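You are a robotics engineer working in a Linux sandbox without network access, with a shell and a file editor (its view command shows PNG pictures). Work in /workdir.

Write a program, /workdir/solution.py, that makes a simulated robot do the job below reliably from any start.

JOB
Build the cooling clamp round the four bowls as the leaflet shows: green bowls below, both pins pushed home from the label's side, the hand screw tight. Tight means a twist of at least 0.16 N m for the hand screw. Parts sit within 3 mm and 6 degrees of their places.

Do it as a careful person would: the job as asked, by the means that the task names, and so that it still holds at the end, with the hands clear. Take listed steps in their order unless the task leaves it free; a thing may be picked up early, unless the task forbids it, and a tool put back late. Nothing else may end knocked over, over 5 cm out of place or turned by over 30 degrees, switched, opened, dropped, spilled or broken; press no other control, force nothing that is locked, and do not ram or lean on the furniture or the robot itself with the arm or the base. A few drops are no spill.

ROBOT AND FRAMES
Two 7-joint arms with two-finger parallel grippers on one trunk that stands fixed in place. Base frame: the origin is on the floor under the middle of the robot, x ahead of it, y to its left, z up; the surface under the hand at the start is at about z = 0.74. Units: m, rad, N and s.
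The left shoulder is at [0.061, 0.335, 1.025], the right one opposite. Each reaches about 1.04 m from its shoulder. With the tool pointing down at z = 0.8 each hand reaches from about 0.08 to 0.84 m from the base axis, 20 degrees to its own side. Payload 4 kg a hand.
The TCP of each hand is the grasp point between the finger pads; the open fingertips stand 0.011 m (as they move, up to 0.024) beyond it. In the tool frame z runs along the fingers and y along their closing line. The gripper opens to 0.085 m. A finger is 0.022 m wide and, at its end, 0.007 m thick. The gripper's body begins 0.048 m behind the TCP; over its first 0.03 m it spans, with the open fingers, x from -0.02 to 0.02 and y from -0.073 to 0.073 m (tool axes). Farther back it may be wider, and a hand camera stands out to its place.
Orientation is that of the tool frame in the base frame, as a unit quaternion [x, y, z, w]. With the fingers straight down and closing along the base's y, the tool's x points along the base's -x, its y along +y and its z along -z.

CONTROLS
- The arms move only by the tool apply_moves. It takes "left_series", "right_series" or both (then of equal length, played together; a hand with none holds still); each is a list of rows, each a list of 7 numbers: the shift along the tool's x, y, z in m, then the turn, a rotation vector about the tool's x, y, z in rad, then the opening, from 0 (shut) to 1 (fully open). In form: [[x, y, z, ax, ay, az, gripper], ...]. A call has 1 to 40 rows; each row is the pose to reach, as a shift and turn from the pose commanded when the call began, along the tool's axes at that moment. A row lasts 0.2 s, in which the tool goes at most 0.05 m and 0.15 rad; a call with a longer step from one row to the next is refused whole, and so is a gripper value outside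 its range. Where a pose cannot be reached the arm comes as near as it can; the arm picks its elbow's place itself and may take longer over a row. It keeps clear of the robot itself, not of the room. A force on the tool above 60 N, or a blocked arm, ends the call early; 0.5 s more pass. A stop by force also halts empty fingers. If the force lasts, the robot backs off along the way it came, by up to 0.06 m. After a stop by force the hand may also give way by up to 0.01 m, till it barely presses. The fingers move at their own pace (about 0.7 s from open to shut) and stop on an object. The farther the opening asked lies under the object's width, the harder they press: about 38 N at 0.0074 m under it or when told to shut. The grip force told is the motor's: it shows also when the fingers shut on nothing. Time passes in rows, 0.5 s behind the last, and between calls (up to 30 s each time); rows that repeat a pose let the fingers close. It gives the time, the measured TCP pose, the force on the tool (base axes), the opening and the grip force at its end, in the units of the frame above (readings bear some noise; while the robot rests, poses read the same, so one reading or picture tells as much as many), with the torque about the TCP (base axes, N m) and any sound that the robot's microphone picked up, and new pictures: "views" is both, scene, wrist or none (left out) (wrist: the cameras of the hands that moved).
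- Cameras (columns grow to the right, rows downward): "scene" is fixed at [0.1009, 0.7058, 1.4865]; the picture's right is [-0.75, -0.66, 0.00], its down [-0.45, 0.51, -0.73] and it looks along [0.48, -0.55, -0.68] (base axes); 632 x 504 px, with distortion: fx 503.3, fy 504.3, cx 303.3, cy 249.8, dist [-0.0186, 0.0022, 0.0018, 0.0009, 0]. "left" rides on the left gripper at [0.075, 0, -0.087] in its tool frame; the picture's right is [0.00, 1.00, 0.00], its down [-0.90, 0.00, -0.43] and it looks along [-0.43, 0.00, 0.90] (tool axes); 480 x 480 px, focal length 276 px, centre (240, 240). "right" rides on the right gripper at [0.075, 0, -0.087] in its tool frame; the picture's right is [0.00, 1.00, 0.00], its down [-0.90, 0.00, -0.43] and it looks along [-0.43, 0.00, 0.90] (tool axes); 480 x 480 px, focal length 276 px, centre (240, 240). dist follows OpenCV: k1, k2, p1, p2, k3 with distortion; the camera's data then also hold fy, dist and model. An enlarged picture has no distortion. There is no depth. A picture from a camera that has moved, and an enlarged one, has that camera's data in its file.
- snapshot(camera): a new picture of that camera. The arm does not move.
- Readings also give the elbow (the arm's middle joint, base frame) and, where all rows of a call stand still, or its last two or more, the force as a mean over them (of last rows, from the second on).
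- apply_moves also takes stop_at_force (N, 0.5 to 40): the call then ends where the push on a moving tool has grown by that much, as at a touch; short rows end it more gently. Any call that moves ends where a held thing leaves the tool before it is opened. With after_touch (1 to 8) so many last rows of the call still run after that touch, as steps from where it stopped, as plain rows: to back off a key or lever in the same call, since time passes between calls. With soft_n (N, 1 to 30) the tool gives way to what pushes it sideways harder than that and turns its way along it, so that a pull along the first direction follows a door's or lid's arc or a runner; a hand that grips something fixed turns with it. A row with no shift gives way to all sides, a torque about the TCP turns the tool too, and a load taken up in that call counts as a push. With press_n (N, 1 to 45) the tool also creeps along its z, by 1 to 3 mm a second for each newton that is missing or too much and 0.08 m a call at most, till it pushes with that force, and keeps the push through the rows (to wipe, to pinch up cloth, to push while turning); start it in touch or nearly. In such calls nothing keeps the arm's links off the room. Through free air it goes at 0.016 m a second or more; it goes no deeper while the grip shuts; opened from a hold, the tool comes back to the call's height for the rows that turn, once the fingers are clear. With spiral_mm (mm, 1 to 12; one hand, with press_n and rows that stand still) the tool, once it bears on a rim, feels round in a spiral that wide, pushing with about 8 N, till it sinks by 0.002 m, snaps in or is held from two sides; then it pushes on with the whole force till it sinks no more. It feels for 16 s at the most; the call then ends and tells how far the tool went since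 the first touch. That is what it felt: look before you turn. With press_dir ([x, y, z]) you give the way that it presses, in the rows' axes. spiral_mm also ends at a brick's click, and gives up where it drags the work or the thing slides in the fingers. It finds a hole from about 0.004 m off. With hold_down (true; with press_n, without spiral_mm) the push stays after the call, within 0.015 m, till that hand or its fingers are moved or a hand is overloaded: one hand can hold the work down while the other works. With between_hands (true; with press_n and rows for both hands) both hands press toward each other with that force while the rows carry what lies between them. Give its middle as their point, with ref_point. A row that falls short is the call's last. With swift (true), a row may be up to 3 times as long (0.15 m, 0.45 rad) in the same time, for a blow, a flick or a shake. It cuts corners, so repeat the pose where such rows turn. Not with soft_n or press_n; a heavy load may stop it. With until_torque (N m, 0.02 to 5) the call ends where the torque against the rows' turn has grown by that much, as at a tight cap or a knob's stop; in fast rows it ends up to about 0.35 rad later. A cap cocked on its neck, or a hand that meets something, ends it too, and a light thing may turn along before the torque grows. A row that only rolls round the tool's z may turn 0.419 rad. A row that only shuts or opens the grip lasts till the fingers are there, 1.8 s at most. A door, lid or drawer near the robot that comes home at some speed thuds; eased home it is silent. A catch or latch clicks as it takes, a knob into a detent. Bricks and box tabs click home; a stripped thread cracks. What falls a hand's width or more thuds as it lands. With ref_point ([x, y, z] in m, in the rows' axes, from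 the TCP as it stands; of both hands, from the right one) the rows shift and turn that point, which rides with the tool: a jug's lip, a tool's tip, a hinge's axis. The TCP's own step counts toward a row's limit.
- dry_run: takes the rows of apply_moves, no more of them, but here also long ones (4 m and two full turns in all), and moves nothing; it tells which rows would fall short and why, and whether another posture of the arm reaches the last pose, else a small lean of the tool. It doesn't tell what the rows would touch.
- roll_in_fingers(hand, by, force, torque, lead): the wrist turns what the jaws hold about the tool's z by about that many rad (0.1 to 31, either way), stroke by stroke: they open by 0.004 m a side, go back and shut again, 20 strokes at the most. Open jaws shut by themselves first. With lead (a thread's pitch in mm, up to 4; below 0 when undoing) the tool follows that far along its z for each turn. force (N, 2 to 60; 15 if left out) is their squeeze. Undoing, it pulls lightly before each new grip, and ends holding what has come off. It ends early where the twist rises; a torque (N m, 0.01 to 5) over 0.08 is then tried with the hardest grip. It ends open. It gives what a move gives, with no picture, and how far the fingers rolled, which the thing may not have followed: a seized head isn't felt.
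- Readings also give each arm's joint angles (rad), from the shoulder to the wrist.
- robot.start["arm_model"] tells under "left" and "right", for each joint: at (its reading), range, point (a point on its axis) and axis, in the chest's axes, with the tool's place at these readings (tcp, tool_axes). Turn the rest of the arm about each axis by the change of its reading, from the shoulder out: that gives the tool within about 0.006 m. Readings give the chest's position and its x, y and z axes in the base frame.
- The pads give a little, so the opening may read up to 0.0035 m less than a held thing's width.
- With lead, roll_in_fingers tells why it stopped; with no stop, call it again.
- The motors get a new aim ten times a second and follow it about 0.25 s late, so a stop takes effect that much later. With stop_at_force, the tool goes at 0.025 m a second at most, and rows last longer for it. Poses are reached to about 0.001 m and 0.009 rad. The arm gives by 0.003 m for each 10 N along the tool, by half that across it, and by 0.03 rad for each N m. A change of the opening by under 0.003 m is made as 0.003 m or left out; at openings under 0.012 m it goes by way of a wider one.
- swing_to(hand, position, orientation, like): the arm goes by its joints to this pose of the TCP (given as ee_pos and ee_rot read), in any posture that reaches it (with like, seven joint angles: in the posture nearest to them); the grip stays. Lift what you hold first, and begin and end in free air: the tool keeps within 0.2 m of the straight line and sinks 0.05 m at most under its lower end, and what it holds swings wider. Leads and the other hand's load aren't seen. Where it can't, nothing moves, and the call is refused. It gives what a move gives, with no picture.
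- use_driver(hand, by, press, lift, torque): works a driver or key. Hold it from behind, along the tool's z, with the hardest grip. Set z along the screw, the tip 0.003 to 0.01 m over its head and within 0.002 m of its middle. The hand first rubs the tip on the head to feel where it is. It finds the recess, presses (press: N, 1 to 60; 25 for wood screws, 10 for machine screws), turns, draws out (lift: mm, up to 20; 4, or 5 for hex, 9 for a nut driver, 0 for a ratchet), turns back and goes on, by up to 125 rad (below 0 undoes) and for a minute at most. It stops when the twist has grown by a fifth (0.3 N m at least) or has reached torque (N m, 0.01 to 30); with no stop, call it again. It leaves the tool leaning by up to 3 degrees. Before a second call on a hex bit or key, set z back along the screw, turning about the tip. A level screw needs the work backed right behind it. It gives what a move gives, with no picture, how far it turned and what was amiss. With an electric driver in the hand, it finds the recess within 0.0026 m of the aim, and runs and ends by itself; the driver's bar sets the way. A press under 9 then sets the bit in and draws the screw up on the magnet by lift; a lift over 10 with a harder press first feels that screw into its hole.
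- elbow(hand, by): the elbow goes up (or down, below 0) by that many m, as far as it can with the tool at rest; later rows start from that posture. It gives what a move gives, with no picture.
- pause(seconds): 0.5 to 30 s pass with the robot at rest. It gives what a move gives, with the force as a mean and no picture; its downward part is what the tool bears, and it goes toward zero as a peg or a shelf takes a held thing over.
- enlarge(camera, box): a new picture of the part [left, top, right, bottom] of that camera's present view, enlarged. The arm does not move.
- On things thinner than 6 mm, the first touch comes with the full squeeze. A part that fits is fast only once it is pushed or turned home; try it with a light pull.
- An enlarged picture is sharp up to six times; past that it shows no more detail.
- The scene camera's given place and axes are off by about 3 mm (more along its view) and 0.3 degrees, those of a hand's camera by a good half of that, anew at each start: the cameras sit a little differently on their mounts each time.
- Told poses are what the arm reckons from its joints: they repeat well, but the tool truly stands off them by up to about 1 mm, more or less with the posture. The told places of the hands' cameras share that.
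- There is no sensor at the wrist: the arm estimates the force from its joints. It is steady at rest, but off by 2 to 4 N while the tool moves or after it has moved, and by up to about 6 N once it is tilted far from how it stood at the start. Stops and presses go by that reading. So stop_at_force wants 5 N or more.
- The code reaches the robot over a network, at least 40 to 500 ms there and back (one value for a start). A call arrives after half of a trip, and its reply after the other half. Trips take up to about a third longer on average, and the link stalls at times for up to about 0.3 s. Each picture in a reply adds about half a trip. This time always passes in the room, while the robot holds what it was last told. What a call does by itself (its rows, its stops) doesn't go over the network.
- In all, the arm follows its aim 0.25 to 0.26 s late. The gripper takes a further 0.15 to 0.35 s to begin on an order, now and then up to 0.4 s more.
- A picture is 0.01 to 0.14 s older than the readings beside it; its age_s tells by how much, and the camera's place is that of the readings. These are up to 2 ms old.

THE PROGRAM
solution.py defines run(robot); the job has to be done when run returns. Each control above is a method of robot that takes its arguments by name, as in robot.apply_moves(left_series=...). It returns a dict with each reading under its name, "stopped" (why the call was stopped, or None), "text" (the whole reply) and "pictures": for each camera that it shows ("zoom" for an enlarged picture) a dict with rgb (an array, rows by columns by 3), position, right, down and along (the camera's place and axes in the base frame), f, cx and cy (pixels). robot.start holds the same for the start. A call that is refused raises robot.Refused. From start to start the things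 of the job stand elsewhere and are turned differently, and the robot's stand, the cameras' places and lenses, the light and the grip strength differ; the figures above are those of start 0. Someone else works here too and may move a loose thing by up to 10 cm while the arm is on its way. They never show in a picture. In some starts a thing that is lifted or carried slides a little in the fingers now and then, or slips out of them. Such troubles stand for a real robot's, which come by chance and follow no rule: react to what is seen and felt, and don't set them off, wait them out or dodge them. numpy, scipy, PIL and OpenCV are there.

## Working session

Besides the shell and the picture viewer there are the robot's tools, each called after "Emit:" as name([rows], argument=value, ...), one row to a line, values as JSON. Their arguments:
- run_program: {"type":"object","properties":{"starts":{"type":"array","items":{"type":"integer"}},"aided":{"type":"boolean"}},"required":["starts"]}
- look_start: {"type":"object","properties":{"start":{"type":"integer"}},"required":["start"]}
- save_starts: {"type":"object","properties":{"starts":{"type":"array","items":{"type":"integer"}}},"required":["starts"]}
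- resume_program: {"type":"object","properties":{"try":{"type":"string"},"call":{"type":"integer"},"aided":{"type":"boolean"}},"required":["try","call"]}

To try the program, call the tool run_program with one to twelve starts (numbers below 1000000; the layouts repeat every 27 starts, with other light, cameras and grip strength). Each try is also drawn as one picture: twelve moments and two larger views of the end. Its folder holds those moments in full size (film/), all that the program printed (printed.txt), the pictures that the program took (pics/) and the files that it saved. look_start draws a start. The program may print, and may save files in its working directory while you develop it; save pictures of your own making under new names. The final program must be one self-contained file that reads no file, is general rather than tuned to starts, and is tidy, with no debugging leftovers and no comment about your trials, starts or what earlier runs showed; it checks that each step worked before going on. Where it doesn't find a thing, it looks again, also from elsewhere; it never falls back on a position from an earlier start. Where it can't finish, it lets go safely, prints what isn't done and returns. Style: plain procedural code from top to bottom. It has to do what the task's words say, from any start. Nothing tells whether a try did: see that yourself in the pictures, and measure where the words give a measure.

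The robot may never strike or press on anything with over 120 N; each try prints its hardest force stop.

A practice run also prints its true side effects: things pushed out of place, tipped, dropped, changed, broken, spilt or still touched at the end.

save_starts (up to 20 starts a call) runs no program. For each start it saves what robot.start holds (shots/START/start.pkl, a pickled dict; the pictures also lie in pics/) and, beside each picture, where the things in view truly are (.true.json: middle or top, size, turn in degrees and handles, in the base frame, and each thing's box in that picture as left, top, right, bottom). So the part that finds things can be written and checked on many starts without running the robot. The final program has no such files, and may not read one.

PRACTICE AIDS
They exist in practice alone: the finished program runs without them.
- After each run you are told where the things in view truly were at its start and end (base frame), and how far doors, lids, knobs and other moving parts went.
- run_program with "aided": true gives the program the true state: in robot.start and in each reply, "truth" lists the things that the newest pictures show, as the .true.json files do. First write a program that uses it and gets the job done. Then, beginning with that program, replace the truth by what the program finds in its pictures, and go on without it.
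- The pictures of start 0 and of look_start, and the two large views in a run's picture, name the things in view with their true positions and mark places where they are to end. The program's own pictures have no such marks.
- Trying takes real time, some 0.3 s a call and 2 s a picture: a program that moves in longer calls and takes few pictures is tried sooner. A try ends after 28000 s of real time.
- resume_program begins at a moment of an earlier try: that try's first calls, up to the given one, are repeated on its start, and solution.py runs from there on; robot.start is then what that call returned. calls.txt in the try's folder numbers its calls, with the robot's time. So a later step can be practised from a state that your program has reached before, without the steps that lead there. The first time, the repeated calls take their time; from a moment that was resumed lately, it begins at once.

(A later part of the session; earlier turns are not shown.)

```bash
cd /workdir; wc dev/src/*.py; cat dev/src/a_core.py dev/src/b_models.py
```

```text
  269  1500 11742 dev/src/a_core.py
  149   822  6467 dev/src/b_models.py
   78   577  4463 dev/src/c_find.py
  322  1806 14788 dev/src/d_motion.py
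  330  2148 16442 dev/src/e_stock.py
  718  4048 33367 dev/src/f_steps.py
 1866 10901 87269 total
"""Builds the cooling clamp: rods, bowls, former, yoke, pins and hand screw, in the leaflet's order."""

import contextlib
import itertools

import cv2
import numpy as np
from scipy.spatial import ConvexHull
from scipy.spatial.transform import Rotation

X, Y, Z = np.eye(3)

# What the program knows about the robot and the room at the moment.
state = {}


# ---------------------------------------------------------------- geometry

def unit(vector):
    return vector / np.linalg.norm(vector, axis=-1, keepdims=True)


def turn(axis, degrees):
    return Rotation.from_rotvec(np.radians(degrees) * np.asarray(axis, float)).as_matrix()


def heading(degrees):
    return np.array([np.cos(np.radians(degrees)), np.sin(np.radians(degrees)), 0.0])


def bearing(vector):
    return np.degrees(np.arctan2(vector[1], vector[0]))


def wrapped(angle, period=360.0):
    return (angle + period / 2) % period - period / 2


def flat(vector):
    return np.hypot(vector[0], vector[1])


def frame(position, axes=None):
    pose = np.eye(4)
    pose[:3, 3] = position
    if axes is not None:
        pose[:3, :3] = axes
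    return pose


def carry(pose, points):
    return np.asarray(points, float) @ pose[:3, :3].T + pose[:3, 3]


def tilt(pose):
    return np.degrees(np.arccos(np.clip(pose[2, 2], -1, 1)))


def faces_of(solid):
    """The planes round a solid, which is the hull of its points, as rows of an outward normal and an offset."""
    return np.unique(ConvexHull(solid).equations.round(6), axis=0)


# ---------------------------------------------------------------- pictures

def colours(rgb):
    """Brightness, red over green and blue over green, all as logarithms."""
    logs = np.log(np.asarray(rgb, np.float32) + 8)
    return np.dstack([logs.mean(2), logs[..., 0] - logs[..., 1], logs[..., 2] - logs[..., 1]])


def grey_level(rgb):
    """The colour of the plain grey table top, which serves as the white balance."""
    colour = colours(cv2.blur(rgb, (5, 5)))[:260].reshape(-1, 3)
    grey = colour[(np.abs(colour[:, 1]) < 0.12) & (np.abs(colour[:, 2] + 0.06) < 0.15) & (colour[:, 0] > 4.2)]
    return np.median(grey, axis=0) if len(grey) > 500 else np.array([4.9, -0.02, -0.07])


def make_view(picture, grey, eye):
    """A picture ready for measuring. "cover" holds 1 / depth of whatever is known to block each pixel."""
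    return {"colour": colours(picture["rgb"]) - grey.astype(np.float32),
            "cover": np.zeros(picture["rgb"].shape[:2], np.float32),
            "eye": np.array(eye),
            "axes": unit(np.array([picture["right"], picture["down"], picture["along"]], float)),
            "f": picture["f"], "centre": np.array([picture["cx"], picture["cy"]]) - 0.5}


def project(view, points):
    local = (np.asarray(points) - view["eye"]) @ view["axes"].T
    return view["centre"] + view["f"] * local[..., :2] / np.maximum(local[..., 2:], 0.01)


def sample(image, pixels):
    pixels = np.asarray(pixels, np.float32)
    grid = pixels.reshape(-1, pixels.shape[-2], 2)
    values = cv2.remap(image, grid[..., 0], grid[..., 1], cv2.INTER_LINEAR, borderMode=cv2.BORDER_REPLICATE)
    return values.reshape(pixels.shape[:-1] + image.shape[2:])


def nearest(image, pixels):
    column, row = np.moveaxis(np.rint(pixels).astype(int), -1, 0)
    return image[row.clip(0, image.shape[0] - 1), column.clip(0, image.shape[1] - 1)]


def visible(view, points, pixels):
    inside = np.all((pixels > 3) & (pixels < np.array(view["cover"].shape[::-1]) - 4), axis=-1)
    depth = (points - view["eye"]) @ view["axes"][2]
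    return inside & (depth > 0.01) & (nearest(view["cover"], pixels) * (depth - 0.003) < 1)


def pixels_inside(shape, corners):
    """The rows and columns of the pixels within the hull of the corners."""
    hull = cv2.convexHull(np.rint(corners).clip(-20000, 20000).astype(np.int32))
    return np.nonzero(cv2.fillConvexPoly(np.zeros(shape, np.uint8), hull, 1))


def behind(view, solids):
    """The view with these solids added to its cover."""
    cover = view["cover"].copy()
    for solid in solids:
        local = (solid - view["eye"]) @ view["axes"].T
        if np.sum(local[:, 2] > 0.02) > 2:
            rows, columns = pixels_inside(cover.shape, project(view, solid[local[:, 2] > 0.02]))
            rays = np.c_[(np.c_[columns, rows] - view["centre"]) / view["f"], np.ones(len(rows))]
            faces = faces_of(local)
            fronts = faces[faces[:, 3] > 0]
            nearness = (rays @ (fronts[:, :3] / -fronts[:, 3:]).T).min(1, initial=50)
            cover[rows, columns] = np.maximum(cover[rows, columns], nearness)
    return {**view, "cover": cover}


# ---------------------------------------------------------------- fitting outlines to pictures
# An outline is an array with one row for each point on an edge: the point, the edge's direction, and
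# the mix of colours that is stronger on the edge's left than on its right (zero for any contrast).

ANY, DARK, BLACK = (0, 0, 0), (-0.7, 0, 0), (-0.6, -0.5, 0.4)
BLUE, RED, GREEN, YELLOW = (0, -0.7, 0.7), (0, 1, 0), (0, -0.8, -0.3), (0, 0, -0.8)
PALE, PALE_ON_BLUE, BRASS_ON_RED = (0.3, -0.7, 0.7), (0.4, 0.6, 0), (0.2, -0.6, -0.6)


def edge(start, end, mix, count):
    start, end = np.asarray(start, float), np.asarray(end, float)
    points = start + np.linspace(0.08, 0.92, count)[:, None] * (end - start)
    return np.hstack([points, np.tile([*unit(end - start), *mix], (count, 1))])


def loop(points, mix):
    """A closed curve that runs anticlockwise as seen from above."""
    directions = unit(np.roll(points, -1, 0) - np.roll(points, 1, 0))
    return np.hstack([points, directions, np.tile(mix, (len(points), 1))])


def circle(centre, radius, mix, count):
    angles = np.arange(count) * 2 * np.pi / count
    return loop(centre + np.reshape(radius, (-1, 1)) * np.c_[np.cos(angles), np.sin(angles), 0 * angles], mix)


def rectangle(centre, half_x, half_y, mix, step):
    c = np.add(centre, np.array([[1, -1, 0], [1, 1, 0], [-1, 1, 0], [-1, -1, 0]]) * [half_x, half_y, 0])
    return np.vstack([edge(c[i - 1], c[i], mix, 2 + int(flat(c[i] - c[i - 1]) / step)) for i in range(4)])


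def prism_ends(eye, section, bottom, top):
    """The stretches of an upright prism's two end faces that bound it as the eye sees it."""
    front = np.sum((eye - section[:, :3]) * np.cross(section[:, 3:6], Z), axis=1) > 0
    ends = []
    for height, face_shows in ((top, eye[2] > top), (bottom, eye[2] < bottom)):
        rows = section[front != face_shows].copy()
        rows[:, 2] = height
        rows[:, 3:6] *= 1 if eye[2] > height else -1
        ends.append(rows)
    return np.vstack(ends)


def cylinder_sides(eye, radius, bottom, top, mix, count):
    """The two sides of a cylinder round the z axis as the eye sees them."""
    toward = unit(eye * [1, 1, 0] + 1e-9)
    sine = min(radius / (flat(eye) + 1e-9), 0.99)
    right = radius * (sine * toward + np.sqrt(1 - sine ** 2) * np.cross(Z, toward))
    left = 2 * radius * sine * toward - right
    return np.vstack([edge(bottom * Z + right, top * Z + right, mix, count),
                      edge(top * Z + left, bottom * Z + left, mix, count)])


def edge_profiles(view, pixels, normals, mixes, reach):
    """For each point of an outline, the contrast at the steps of a line across it."""
    step = max(reach / 16, 0.5)
    colour = cv2.GaussianBlur(view["colour"], (0, 0), max(0.7, 0.7 * step))
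    steps = np.arange(-18, 19) * step
    along = normals[:, ::-1] * [1, -1] * max(step, 1.0)
    across = pixels[:, None] + steps[:, None] * normals[:, None]
    lines = np.mean([sample(colour, across + k * along[:, None]) for k in (-2, -1, 0, 1, 2)], axis=0)
    drop = lines[:, :-4] + lines[:, 1:-3] - lines[:, 3:-1] - lines[:, 4:]
    contrast = np.where(mixes.any(1)[:, None], np.einsum("ntc,nc->nt", drop, mixes).clip(0),
                        np.linalg.norm(drop * [0.7, 1, 1], axis=2))
    return contrast / 2, step


def nudged(pose, moves):
    """The pose after a shift (first three numbers) and a turn about its origin (last three)."""
    return frame(pose[:3, 3] + moves[:3], Rotation.from_rotvec(moves[3:]).as_matrix() @ pose[:3, :3])


def freedoms(shifts, turns=()):
    """The ways in which a pose may be wrong: shifts in m and turns in degrees, each as a vector."""
    return np.array([[*s, 0, 0, 0] for s in shifts] + [[0, 0, 0, *np.radians(t)] for t in turns])


def edge_evidence(views, outline, pose, ways, spread):
    """Contrast profiles across the outline, and how many steps each way of moving shifts each point."""
    profiles, slopes, sizes = [], [], []
    for view in views:
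        rows = outline(carry(np.linalg.inv(pose), view["eye"]))
        points = carry(pose, rows[:, :3])
        pixels = project(view, points)
        seen = visible(view, points, pixels)
        if seen.sum() < 4:
            continue
        rows, points, pixels = rows[seen], points[seen], pixels[seen]
        directions = unit(project(view, points + 1e-4 * rows[:, 3:6] @ pose[:3, :3].T) - pixels)
        normals = directions[:, ::-1] * [-1, 1]
        moved = [project(view, carry(nudged(pose, 0.01 * way), rows[:, :3])) for way in ways]
        slope = np.einsum("wnc,nc->nw", 100 * (moved - pixels), normals)
        reach = np.clip(1.3 * np.percentile(np.linalg.norm(slope * spread, axis=1), 85), 5, 120)
        contrast, step = edge_profiles(view, pixels, normals, rows[:, 6:], reach)
        profiles.append(contrast)
        slopes.append(slope / step)
        sizes.append(step * np.linalg.norm(points - view["eye"], axis=1) / view["f"])
    if sum(map(len, profiles)) < 12:
        return None
    return np.vstack(profiles), np.vstack(slopes), np.concatenate(sizes)


def fit(views, outline, pose, ways, faint=0.06, slack=0.0006):
    """Moves a part's outline onto the edges in the views.

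    Gives the pose, and the share of the outline in sight that lies within `slack` of an edge
    with more than the contrast `faint`.
    """
    dice = np.random.default_rng(0)
    total = np.zeros(len(ways))
    support = 0.0
    for spread in (1.0, 0.4, 0.15, 0.0, 0.0):
        evidence = edge_evidence(views, outline, pose, ways, spread)
        if evidence is None:
            return pose, 0.0
        contrast, slopes, sizes = evidence
        rows = np.arange(len(contrast))
        move = np.zeros(len(ways))
        if spread:
            merit = np.pad(contrast / (contrast + 0.1 * contrast.max(1, keepdims=True) + faint), ((0, 0), (1, 1)))
            for width in spread * np.array([0.6, 0.3, 0.12, 0.05]):
                trials = move + np.vstack([np.zeros(len(ways)), dice.normal(0, width, (700, len(ways)))])
                places = np.clip(np.rint(trials @ slopes.T + 17), 0, 34).astype(int)
                move = trials[np.argmax(merit[rows, places].mean(1) - 0.01 * ((total + trials) ** 2).sum(1))]
        else:
            peak = np.argmax(contrast * np.exp(-0.5 * ((np.arange(33) - 16) / 4.0) ** 2), axis=1).clip(1, 31)
            before, top, after = (contrast[rows, peak + k] for k in (-1, 0, 1))
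            offsets = peak - 16 + (0.5 * (after - before) / np.maximum(2 * top - before - after, 1e-6)).clip(-1, 1)
            clear = (top > faint) * top / (top + 2 * faint)
            allowed = np.maximum(2.5, slack / sizes)
            for _ in range(6):
                misses = offsets - slopes @ move
                weighted = slopes.T * clear * np.clip(1 - (misses / (1.5 * allowed)) ** 2, 0, 1) ** 2 / allowed ** 2
                move = np.linalg.solve(weighted @ slopes + np.eye(len(ways)), weighted @ offsets - total)
            support = np.mean((top > faint) & (np.abs(misses) < allowed))
        pose = nudged(pose, move @ ways)
        total += move
    return pose, support


# ---------------------------------------------------------------- outlines of the parts

SOCKETS = np.array([[1, -1, 0], [1, 1, 0], [-1, 1, 0], [-1, -1, 0]]) * 0.0515
POSTS = np.array([[0, -0.102, 0], [0, 0.102, 0]])
LABEL = (-0.0609, 0, -0.0003)


def pads_outline(eye):
    """The open finger pads in the tool's frame."""
    edges = []
    for side in (1, -1):
        shape = [((0.011, 0.0490, 0.0076), (0.011, 0.0435, 0.0076)),
                 ((0.007, 0.0423, 0.0098), (-0.007, 0.0423, 0.0098)),
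                 ((-0.011, 0.0429, 0.006), (-0.011, 0.0429, -0.022)),
                 ((0.011, 0.0442, 0.007), (0.011, 0.0442, -0.025)),
                 ((0.011, 0.0494, 0.007), (0.011, 0.0494, -0.025)),
                 ((0.011, 0.0495, -0.0265), (0.011, 0.0445, -0.0265))]
        edges += [edge(np.multiply(a, (1, side, 1)), np.multiply(b, (1, side, 1)), ANY, 10) for a, b in shape]
    return np.vstack(edges)


def base_outline(eye):
    """Origin: the middle of the plate's top. The label is on the side of -x."""
    edges = [prism_ends(eye, rectangle(0 * Z, 0.0716, 0.1215, BLUE, 0.007), -0.010, -0.0006),
             rectangle(LABEL, 0.0072, 0.0351, PALE_ON_BLUE, 0.007)]
    edges += [circle(socket + 0.0228 * Z, 0.005, DARK, 10) for socket in SOCKETS]
    edges += [rectangle(post + 0.1155 * Z, 0.0078, 0.0078, ANY, 0.0045) for post in POSTS]
    return np.vstack(edges)


def rod_outline(eye):
    """Origin: the middle of the lower end."""
    return np.vstack([cylinder_sides(eye, 0.005, 0.001, 0.074, ANY, 16),
                      prism_ends(eye, circle(0 * Z, 0.0047, ANY, 24), 0.0004, 0.0746)])


def standing_rod_outline(eye):
    """A rod in its holder."""
    return np.vstack([cylinder_sides(eye, 0.005, 0.03, 0.074, ANY, 5), circle(0.0745 * Z, 0.0048, PALE, 20),
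                      circle(0.0247 * Z, 0.013, ANY, 16)])


def green_outline(eye):
    """Origin: the middle of the rim."""
    return circle(0 * Z, 0.0656, GREEN, 72)


def gold_outline(eye):
    return circle(0 * Z, 0.0656, YELLOW, 72)


def former_outline(eye):
    """Origin: the middle of the knob's top."""
    return np.vstack([circle(-0.027 * Z, 0.052, ANY, 56), circle(0 * Z, 0.0168, ANY, 24)])


def yoke_outline(eye):
    """Origin: the middle of the top face, with y along the bar."""
    edges = [prism_ends(eye, rectangle(0 * Z, 0.0159, 0.1196, RED, 0.0065), -0.0138, -0.0003),
             circle(0 * Z, 0.0112, BRASS_ON_RED, 20)]
    return np.vstack(edges + [rectangle(post, 0.0087, 0.0087, ANY, 0.005) for post in POSTS])


def pin_outline(eye):
    """Origin: where the shaft leaves the head. The tip is on the side of -z."""
    return np.vstack([prism_ends(eye, circle(0 * Z, 0.0062, YELLOW, 20), 0.0002, 0.0168),
                      cylinder_sides(eye, 0.0064, 0, 0.016, YELLOW, 6),
                      cylinder_sides(eye, 0.003, -0.045, -0.004, ANY, 13),
                      prism_ends(eye, circle(0 * Z, 0.0011, ANY, 10), -0.0499, -0.049)[5:]])


def screw_outline(eye):
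    """Origin: the middle of the knob's top, with a lobe along x."""
    lobes = 0.0185 + 0.00136 * np.cos(np.arange(72) * np.pi / 6)
    return prism_ends(eye, circle(0 * Z, lobes, BLACK, 72), -0.0123, -0.0013)


def fallen_screw_outline(eye):
    """A screw on its side, whose lobes may point any way."""
    return np.vstack([prism_ends(eye, circle(0 * Z, 0.0186, BLACK, 28), -0.0123, -0.0013),
                      cylinder_sides(eye, 0.0186, -0.0123, -0.0013, BLACK, 3),
                      cylinder_sides(eye, 0.004, -0.041, -0.026, ANY, 6)])


# ---------------------------------------------------------------- the room that the parts take up

def drum(radius, bottom, top, centre=0 * Z, top_radius=None):
    return np.vstack([circle(centre + bottom * Z, radius, ANY, 16),
                      circle(centre + top * Z, top_radius or radius, ANY, 16)])[:, :3]


def block(low, high):
    return np.array(np.meshgrid(*zip(low, high))).reshape(3, -1).T


BOWL_SOLID = [drum(0.039, -0.033, 0.001, top_radius=0.068)]
SOLIDS = {
    "base": [block((-0.072, -0.122, -0.01), (0.072, 0.122, 0))]
            + [block(post - (0.012, 0.012, 0), post + (0.012, 0.012, 0.082)) for post in POSTS]
            + [block(post + (-0.008, -0.008, 0.082), post + (0.008, 0.008, 0.116)) for post in POSTS]
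            + [drum(0.011, 0, 0.024, socket) for socket in SOCKETS],
    "rod": [drum(0.0055, 0, 0.075)],
    "green bowl": BOWL_SOLID,
    "gold bowl": BOWL_SOLID,
    "former": [drum(0.036, -0.056, -0.027, top_radius=0.053), drum(0.0185, -0.027, 0)],
    "yoke": [block((-0.016, y, -0.014), (0.016, y + 0.04, 0)) for y in np.arange(-0.12, 0.1, 0.04)],
    "pin": [drum(0.007, 0, 0.018), drum(0.0035, -0.05, 0)],
    "screw": [drum(0.02, -0.014, 0), drum(0.0045, -0.042, -0.014)],
}


# The board, and the room behind it that is left to the leaflet, as they lie round the base at first.
SURROUNDINGS = [block((-0.09, -0.45, -0.03), (0.24, 0.45, -0.01))] + [
    np.vstack([block((0.244 + 0.02 * i, -0.3, -0.03), (0.44, 0.3, 0.038 * i - 0.022)) for i in (step, step + 1)])
    for step in range(7)]
HOLDERS = {"rod": drum(0.013, 0, 0.025), "screw": drum(0.011, 0, 0.02),
           "pin": block((-0.012, -0.008, 0), (0.012, 0.008, 0.015))}


def solids_of(kind, pose):
    return [carry(pose, points) for points in SOLIDS[kind]]


def middle_of(kind, pose):
    return np.vstack(solids_of(kind, pose)).mean(0)


def fingertip(gap):
    """How far the fingertips stand beyond the TCP."""
    return 0.0235 - 0.0125 * (gap / 0.085) ** 1.7


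def finger_solids(gap):
    """The fingers and the palm in the tool's frame."""
    inner, tip = gap / 2, fingertip(gap)
    pad = block((-0.0115, inner, tip - 0.038), (0.0115, inner + 0.0075, tip))
    back = np.vstack([block((-0.008, inner + 0.005, tip - 0.014), (0.008, inner + 0.014, tip - 0.008)),
                      block((-0.014, inner, tip - 0.052), (0.014, inner + 0.022, tip - 0.036))])
    links = np.vstack([block((-0.02, inner, tip - 0.05), (0.02, inner + 0.033, tip - 0.047)),
                       block((-0.02, 0.005, -0.075), (0.02, 0.064 + 0.11 * gap, -0.06))])
    palm = block((-0.02, -0.03, -0.075), (0.02, 0.03, -0.048))
    return [part * [1, side, 1] for part in (pad, back, links) for side in (1, -1)] + [palm]


def hand_solids(gap):
    """The gripper with its camera and the wrist."""
    return finger_solids(gap) + [block((0.03, -0.046, -0.125), (0.098, 0.046, -0.083)), drum(0.046, -0.2, -0.085)]
```

```bash
cd /workdir; cat dev/src/c_find.py dev/src/d_motion.py
```

```text
# ---------------------------------------------------------------- finding parts in a view

# For each kind of part: its outline, a point on it, the colour that shows there (limits for brightness,
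# red over green and blue over green), the faintest edge that counts, and how true the outline is (m).
LOOKS = {
    "base": (base_outline, (0, 0.09, 0), ((-2, 1), (-1, -0.17), (-0.08, 1)), 0.08, 0.0006),
    "rod": (rod_outline, (0, 0, 0.073), ((-1.2, 2), (-0.2, 0.15), (-0.28, 0.2)), 0.04, 0.0005),
    "green bowl": (green_outline, (0, 0, -0.01), ((-3, 2), (-2, -0.1), (-2, -0.1)), 0.1, 0.0014),
    "gold bowl": (gold_outline, (0, 0, -0.01), ((-3, 2), (0, 0.4), (-2, -0.42)), 0.08, 0.0014),
    "former": (former_outline, (0, 0, 0), ((-1.2, 0.5), (0.12, 0.45), (-0.62, -0.18)), 0.025, 0.0008),
    "yoke": (yoke_outline, (0, 0.05, 0), ((-2, 1), (0.55, 3), (-0.4, 1)), 0.1, 0.0006),
    "pin": (pin_outline, (0, 0, 0.009), ((-1, 1), (0.05, 0.45), (-3, -0.75)), 0.05, 0.0005),
    "screw": (screw_outline, (0, 0, -0.003), ((-3, -0.65), (-0.13, 0.13), (-0.17, 0.17)), 0.1, 0.0007),
}

# Rings (radius, height) on the round parts, and the share of them that has to show the part's colour.
BOWL_BODY = (((0.058, -0.002), (0.048, -0.002)), 0.4)
BODIES = {"green bowl": BOWL_BODY, "gold bowl": BOWL_BODY,
          "former": (((0.01, -0.002), (0.03, -0.027), (0.044, -0.027)), 0.8)}


def has_colour(view, kind, points):
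    pixels = project(view, points)
    low, high = np.transpose(LOOKS[kind][2])
    colour = nearest(cv2.blur(view["colour"], (3, 3)), pixels)
    return visible(view, points, pixels) & np.all((colour > low) & (colour < high), axis=-1)


def has_body(view, kind, pose):
    """Tells the round parts apart, whose outlines are much alike, by the colour inside the outline."""
    if kind not in BODIES:
        return True
    rings, share = BODIES[kind]
    points = carry(pose, np.vstack([circle(height * Z, radius, ANY, 16)[:, :3] for radius, height in rings]))
    return has_colour(view, kind, points).sum() >= share * visible(view, points, project(view, points)).sum()


def scan(view, kind, outline, rests):
    """Slides the part over the work area in each of its resting poses and gives the best matches."""
    colour = cv2.GaussianBlur(view["colour"], (0, 0), 1.2)
    slope_x, slope_y = (cv2.Sobel(colour, cv2.CV_32F, dx, 1 - dx) / 2 for dx in (1, 0))
    step = 0.002 if kind in ("rod", "pin", "screw", "former") else 0.004
    grid = np.array(np.meshgrid(np.arange(*state["area"][0], step), np.arange(*state["area"][1], step), 0))
    grid = grid.reshape(3, -1).T
    faint = LOOKS[kind][3]
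    matches = []
    for rest in rests:
        shifts = grid[has_colour(view, kind, grid + carry(rest, LOOKS[kind][1]))]
        tiles = np.floor(shifts[:, 0] / 0.04) * 1000 + np.floor(shifts[:, 1] / 0.04)
        for tile in np.unique(tiles):
            here = shifts[tiles == tile]
            pose = frame(here.mean(0)) @ rest
            rows = outline(carry(np.linalg.inv(pose), view["eye"]))
            rows = rows[::1 + len(rows) // 70]
            middle = carry(pose, rows[:, :3])
            along = unit(project(view, middle + 1e-4 * rows[:, 3:6] @ pose[:3, :3].T) - project(view, middle))
            points = here[:, None] + carry(rest, rows[:, :3])
            pixels = project(view, points)
            dx, dy = nearest(slope_x, pixels), nearest(slope_y, pixels)
            across, lengthwise = dx * along[:, 1:] - dy * along[:, :1], dx * along[:, :1] + dy * along[:, 1:]
            mixes = rows[:, 6:]
            contrast = np.where(mixes.any(1), (across * mixes).sum(2) - np.abs((lengthwise * mixes).sum(2)),
                                np.linalg.norm(across, axis=2) - 1.5 * np.linalg.norm(lengthwise, axis=2)).clip(0)
            seen = visible(view, points, pixels)
            score = (seen * contrast / (contrast + faint)).sum(1) / np.maximum(seen.sum(1), 0.7 * len(rows))
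            matches.append((score.max(), frame(here[score.argmax()]) @ rest))
    best = []
    for score, pose in sorted(matches, key=lambda match: -match[0]):
        middle = middle_of(kind, pose)
        if score > 0.2 and len(best) < 8 and all(flat(middle - other) > 0.02 for other, _, _ in best):
            best.append((middle, score, pose))
    return [(score, pose) for _, score, pose in best]


def fit_part(views, kind, pose, ways, outline=None):
    return fit(views, outline or LOOKS[kind][0], pose, ways, *LOOKS[kind][3:])


# ---------------------------------------------------------------- readings and cameras

HANDS = ("left", "right")
SIDE = {"left": 1, "right": -1}


def other(hand):
    return HANDS[hand == "left"]


def command(name, **arguments):
    try:
        reply = getattr(state["robot"], name)(**arguments)
    except state["robot"].Refused as refusal:
        raise RuntimeError(f"the robot refused a move ({refusal})") from None
    state["reading"].update(reply)
    return reply


def tool_pose(hand):
    reading = state["reading"]
    return frame(reading[hand + "_ee_pos"], Rotation.from_quat(reading[hand + "_ee_rot"]).as_matrix())


def finger_gap(hand):
    return state["reading"][hand + "_finger_gap"]


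def force_on(hand):
    return np.array(state["reading"][hand + "_ft_force"])


def hand_view(hand, picture):
    camera, tool = state["camera"][hand], tool_pose(hand)
    view = make_view(picture, camera["grey"], carry(tool, camera["eye"]))
    return behind(view, [carry(tool, points) for points in finger_solids(finger_gap(hand))])


def calibrate_camera(hand, picture):
    """Finds where the camera really sits on the hand from where it sees the open finger pads."""
    tool, grey = tool_pose(hand), grey_level(picture["rgb"])
    view = make_view(picture, grey, picture["position"])
    seen, support = fit([view], pads_outline, tool, freedoms(0.005 * np.eye(3), [0.5 * view["axes"][2]]))
    shift = tool[:3, 3] - seen[:3, 3] if support > 0.75 else 0
    state["camera"][hand] = {"grey": grey, "f": view["f"], "centre": view["centre"],
                             "eye": carry(np.linalg.inv(tool), view["eye"] + shift),
                             "axes": view["axes"] @ tool[:3, :3]}
    return support > 0.75


def look(hand, points=None, margin=0.01):
    """A new view from the hand's camera, enlarged round the points if any are given."""
    if points is None:
        return hand_view(hand, command("snapshot", camera=hand)["pictures"][hand])
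    camera = state["camera"][hand]
    local = carry(np.linalg.inv(tool_pose(hand)), np.vstack(points))
    pixels = project(camera, local).clip(0, 480)
    border = margin * camera["f"] / np.linalg.norm(local - camera["eye"], axis=1).min()
    size = int(np.clip(np.ptp(pixels, axis=0).max() + 2 * border, 80, 480))
    left, top = (int(np.clip(c - size / 2, 0, 480 - size)) for c in (pixels.min(0) + pixels.max(0)) / 2)
    reply = command("enlarge", camera=hand, box=[left, top, left + size, top + size])
    return hand_view(hand, reply["pictures"]["zoom"])


# ---------------------------------------------------------------- moving the arms

def tool_axes(yaw, pitch=0.0, roll=0.0):
    """Fingers straight down, then rolled, pitched so that they point ahead, and turned by the yaw."""
    return turn(Z, yaw) @ turn(Y, -pitch) @ turn(X, roll) @ np.diag([-1.0, 1.0, -1.0])


def lean_and_yaw(hand, pose):
    """Splits the tool's orientation into a lean and a yaw within the range of that hand's wrist."""
    lean = np.cross(-Z, pose[:3, 2])
    lean *= np.arccos(np.clip(-pose[2, 2], -1, 1)) / (np.linalg.norm(lean) + 1e-9)
    upright = Rotation.from_rotvec(-lean).apply(-pose[:3, 0])
    return lean, wrapped(bearing(upright) - 110 * SIDE[hand]) + 110 * SIDE[hand]


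def between(hand, start, end, share):
    (lean_a, yaw_a), (lean_b, yaw_b) = lean_and_yaw(hand, start), lean_and_yaw(hand, end)
    axes = Rotation.from_rotvec(lean_a + share * (lean_b - lean_a)).as_matrix()
    return frame(start[:3, 3] + share * (end[:3, 3] - start[:3, 3]), axes @ tool_axes(yaw_a + share * (yaw_b - yaw_a)))


def line(hand, start, end, step, turn_step=7.0):
    """Poses along the straight way from start to end, without the start."""
    (lean_a, yaw_a), (lean_b, yaw_b) = lean_and_yaw(hand, start), lean_and_yaw(hand, end)
    angle = abs(yaw_b - yaw_a) + np.degrees(np.linalg.norm(lean_b - lean_a))
    count = 1 + int(max(np.linalg.norm(end[:3, 3] - start[:3, 3]) / step, angle / turn_step))
    return [between(hand, start, end, (i + 1) / count) for i in range(count)]


def rows_for(hand, poses):
    """The rows that lead through the poses. Their rotation vectors go on growing past half a turn."""
    back, rows, swing = np.linalg.inv(tool_pose(hand)), [], 0 * Z
    for move in (back @ pose for pose in poses):
        short = Rotation.from_matrix(move[:3, :3]).as_rotvec()
        long = short - 2 * np.pi * unit(short + 1e-12)
        swing = long if np.linalg.norm(long - swing) < np.linalg.norm(short - swing) else short
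        rows.append([*move[:3, 3], *swing, state["opening"][hand]])
    return rows


def glide(hand, *poses, step=0.035, **options):
    """Moves in straight lines through the poses. Gives the reason if the robot stopped on the way."""
    path = [tool_pose(hand)]
    for pose in poses:
        path += line(hand, path[-1], pose, step)
    size = 24 if step > 0.01 else 36
    for first in range(1, len(path), size):
        stretch = path[first:first + size]
        stretch = (line(hand, tool_pose(hand), stretch[0], max(step, 0.02)) + stretch[1:])[:39]
        rows = rows_for(hand, stretch + stretch[-1:])
        stopped = command("apply_moves", **{hand + "_series": rows}, **options)["stopped"]
        if stopped and "left the tool" in stopped:
            command("pause", seconds=1)
        if stopped:
            return stopped
    return None


def is_at(hand, pose, distance, degrees):
    miss = np.linalg.inv(tool_pose(hand)) @ pose
    angle = np.degrees(Rotation.from_matrix(miss[:3, :3]).magnitude())
    return np.linalg.norm(miss[:3, 3]) < distance and angle < degrees


def settle(hand, pose):
    """Goes to a pose nearby, and corrects once more if the arm ends up beside it."""
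    for _ in range(2):
        glide(hand, pose, step=0.012)
        check_load(hand)
        if is_at(hand, pose, 0.0006, 0.35):
            break


def raised(pose, height):
    return frame(height * Z) @ pose


def set_gap(hand, gap):
    state["opening"][hand] = float(np.clip(gap / 0.085, 0, 1))
    command("apply_moves", **{hand + "_series": [[0.0] * 6 + [state["opening"][hand]]] * 4})


def from_shoulder(hand, pose):
    """The vector from the shoulder to the middle of the wrist."""
    return carry(pose, (0, 0, -0.3095)) - state["shoulder"][hand]


def strain(hand, pose):
    """A cost that grows toward the ends of the arm's reach and of the wrist's turn; infinite beyond them."""
    arm = from_shoulder(hand, pose)
    length = np.linalg.norm(arm)
    yaw = SIDE[hand] * (lean_and_yaw(hand, pose)[1] - np.clip(bearing(arm), -50, 50))
    if not 0.275 < length < 0.728 or not -35 < yaw < 270:
        return np.inf
    return max(0, length - 0.66) / 0.03 + max(0, 0.36 - length) / 0.04 + max(0, -10 - yaw) / 15


def within_reach(hand, pose):
    """The pose, shifted as little as needed to lie well inside the arm's reach."""
    arm = from_shoulder(hand, pose)
    near, far = (np.sqrt(max(length ** 2 - arm[2] ** 2, 0)) for length in (0.31, 0.725))
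    return frame((np.clip(flat(arm), near, far) - flat(arm)) * unit(arm * [1, 1, 0])) @ pose


# ---------------------------------------------------------------- keeping clear of things

CELL, CORNER = 0.002, np.array([0.1, -0.75])


def built_solids(kinds):
    return [points for kind, place in state["built"] if kind in kinds
            for points in solids_of(kind, state["base"] @ place)]


def obstacles(without=None):
    """The solids of everything known on the table, but for one loose thing and the bowls that a former sits in."""
    if state["base"] is None:
        return []
    kinds = [kind for kind in SOLIDS if not ("bowl" in kind and without and without["kind"] == "former")]
    loose = [solid for thing in state["things"] if thing is not without
             for solid in solids_of(thing["kind"], thing["pose"])]
    return state["surroundings"] + solids_of("base", state["base"]) + built_solids(kinds) + loose


def behind_obstacles(view, without=None):
    """The view with the obstacles in its cover, other than the flat ones that parts may lie on."""
    return behind(view, [solid for solid in obstacles(without) if solid[:, 2].max() > state["board"] + 0.012])


def clearance(walls, points):
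    """How far the points stay from the walls, up to 0.012 m; below zero where they enter one."""
    least, first, last = 0.012, points.min(0, initial=9), points.max(0, initial=-9)
    for low, high, faces in walls:
        if np.all((last > low - 0.012) & (first < high + 0.012)):
            near = points[np.all((points > low - 0.012) & (points < high + 0.012), axis=1)]
            least = (near @ faces[:, :3].T + faces[:, 3]).max(1).min(initial=least)
    return least


def depth_in(heights, points):
    """How far the lowest of the points lies under the height map."""
    return np.max(nearest(heights, (points[:, :2] - CORNER) / CELL) - points[:, 2])


def surface_points(solid):
    """Points all over a solid, a few millimetres apart."""
    steps = [np.linspace(low, high, 2 + int((high - low) / 0.007)) for low, high in zip(solid.min(0), solid.max(0))]
    grid, faces = np.array(np.meshgrid(*steps)).reshape(3, -1).T, faces_of(solid)
    heights = grid @ faces[:, :3].T + faces[:, 3]
    moved = grid - heights.max(1, keepdims=True) * faces[heights.argmax(1), :3]
    return np.vstack([solid, moved[np.abs(heights.max(1) + 0.0025) < 0.0026]])


def hand_points(gap, load=()):
    """Points all over the hand and the solids that it carries, in the tool's frame."""
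    return np.vstack([surface_points(solid) for solid in hand_solids(gap) + list(load)])


def wrist_bent_back(hand):
    return state["reading"][hand + "_joint angles"][5] < 0


def untangle(hand):
    """Goes up into free air and swings the arm back into its usual posture."""
    here, height = tool_pose(hand), state["board"] + 0.27
    glide(hand, within_reach(hand, raised(here, max(0.01, height - here[2, 3]))))
    goal = within_reach(hand, frame((0.48, here[1, 3], height + 0.03), tool_axes(60 * SIDE[hand])))
    with contextlib.suppress(RuntimeError):
        command("swing_to", hand=hand, position=list(goal[:3, 3]), like=state["posture"][hand],
                orientation=list(Rotation.from_matrix(goal[:3, :3]).as_quat()))


def best_option(options, gap, solids, approach=0.0, rise=0.06):
    """Picks from (cost, hand, tool pose) one that the arm reaches with room all round the hand.

    The hand also needs room to come along its fingers by `approach`, and to go straight up by `rise`.
    Heights count four times, as a few millimetres are room enough over a top.
    """
    table = block((0, -1, 0), (1.2, 1, state["board"] - 0.012))
    solids = [(solid - 0.003 * Z) * [1, 1, 4] for solid in solids + [table]]
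    walls = [(solid.min(0), solid.max(0), faces_of(solid)) for solid in solids]
    top = max(solid[:, 2].max() for solid in solids) + 0.012
    points, shares = hand_points(gap), np.linspace(0, 1, 4)[:, None]
    ranked = []
    for cost, hand, pose in options:
        cost += max(strain(hand, pose), strain(hand, raised(pose @ frame(-approach * Z), 0.02)))
        if np.isfinite(cost):
            shifts = np.unique(np.vstack([-approach * shares * pose[:3, 2], rise * shares * Z]), axis=0)
            swept = (carry(pose, points) + shifts[:, None]).reshape(-1, 3) * [1, 1, 4]
            room = clearance(walls, swept[swept[:, 2] < top])
            cost += np.interp(room, (-0.001, 0.002, 0.004, 0.008, 0.012), (12, 7, 4, 1.2, 0))
            if room > -0.001:
                ranked.append((cost + state["whim"] * state["dice"].random(), hand, pose))
    ranked = sorted(ranked, key=lambda option: option[0])[:8]
    for number, (_, hand, pose) in enumerate(ranked + ranked):
        if number == len(ranked):
            untangle(hand)
        if not state["load"][other(hand)]:
            park(other(hand), pose)
        way = [within_reach(hand, raised(p, 0.06)) for p in line(hand, tool_pose(hand), pose, 0.15, 40)] + [pose]
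        if "short" not in command("dry_run", **{hand + "_series": rows_for(hand, way)})["text"]:
            return hand, pose
    raise RuntimeError("no hand gets there")


def free_heights():
    """A map of how high the hand has to be over each spot to pass well clear of everything."""
    heights = np.full((850, 500), state["board"] + 0.02, np.float32)
    for solid in obstacles():
        spots = pixels_inside(heights.shape, (solid[:, :2] - CORNER) / CELL)
        heights[spots] = np.maximum(heights[spots], solid[:, 2].max())
    return cv2.dilate(heights, cv2.getStructuringElement(cv2.MORPH_ELLIPSE, (19, 19))) + 0.012


def solids_of_hand(hand):
    return [carry(tool_pose(hand), solid) for solid in hand_solids(finger_gap(hand))]


def loaded_hand_points(hand):
    load = state["load"][hand]
    return hand_points(max(finger_gap(hand), 0.085 * state["opening"][hand]),
                       solids_of(load["kind"], load["pose"]) if load else ())


def with_room(hand, pose):
    """The pose, raised as far as needed to be well clear of everything."""
    return raised(pose, max(0, depth_in(free_heights(), carry(pose, loaded_hand_points(hand))) - 0.006))


def travel(hand, goal):
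    """Goes up as far as the things on the way need, across, and down to the goal."""
    for attempt in range(2):
        if attempt or wrist_bent_back(hand) and goal[2, 2] < -0.85:
            untangle(hand)
        points, heights, start = loaded_hand_points(hand), free_heights(), tool_pose(hand)
        way = [start] + [within_reach(hand, pose) for pose in line(hand, start, goal, 0.012, 3)[:-1]] + [goal]
        needed = np.array([pose[2, 3] + depth_in(heights, carry(pose, points)) for pose in way])
        cruise = np.minimum(np.maximum.accumulate(needed), np.maximum.accumulate(needed[::-1])[::-1])
        cruise = cv2.dilate(cruise[None], np.ones((1, 7)))[0]
        way = [within_reach(hand, raised(pose, max(0, height - pose[2, 3]))) for pose, height in zip(way, cruise)]
        glide(hand, *way[:-1:2], way[-1], goal, step=0.026 if state["load"][hand] else 0.035)
        check_load(hand)
        if is_at(hand, goal, 0.012, 5):
            return
    raise RuntimeError(f"the {hand} hand did not get where it was sent")


def park(hand, wanted=None):
    """Takes the hand up and to its own side, away from the base and from the pose wanted for the other hand."""
    side = SIDE[hand]
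    border = 0.0 if state["base"] is None else side * state["base"][1, 3]
    if wanted is not None:
        border = max(border, *(side * carry(wanted, [0 * Z, -0.3 * Z])[:, 1] + 0.02))
    if side * tool_pose(hand)[1, 3] < border + 0.25 or tool_pose(hand)[2, 3] < state["board"] + 0.2:
        spot = (0.52, side * (border + 0.38), state["board"] + 0.28)
        travel(hand, within_reach(hand, frame(spot, tool_axes(45 * side))))
```

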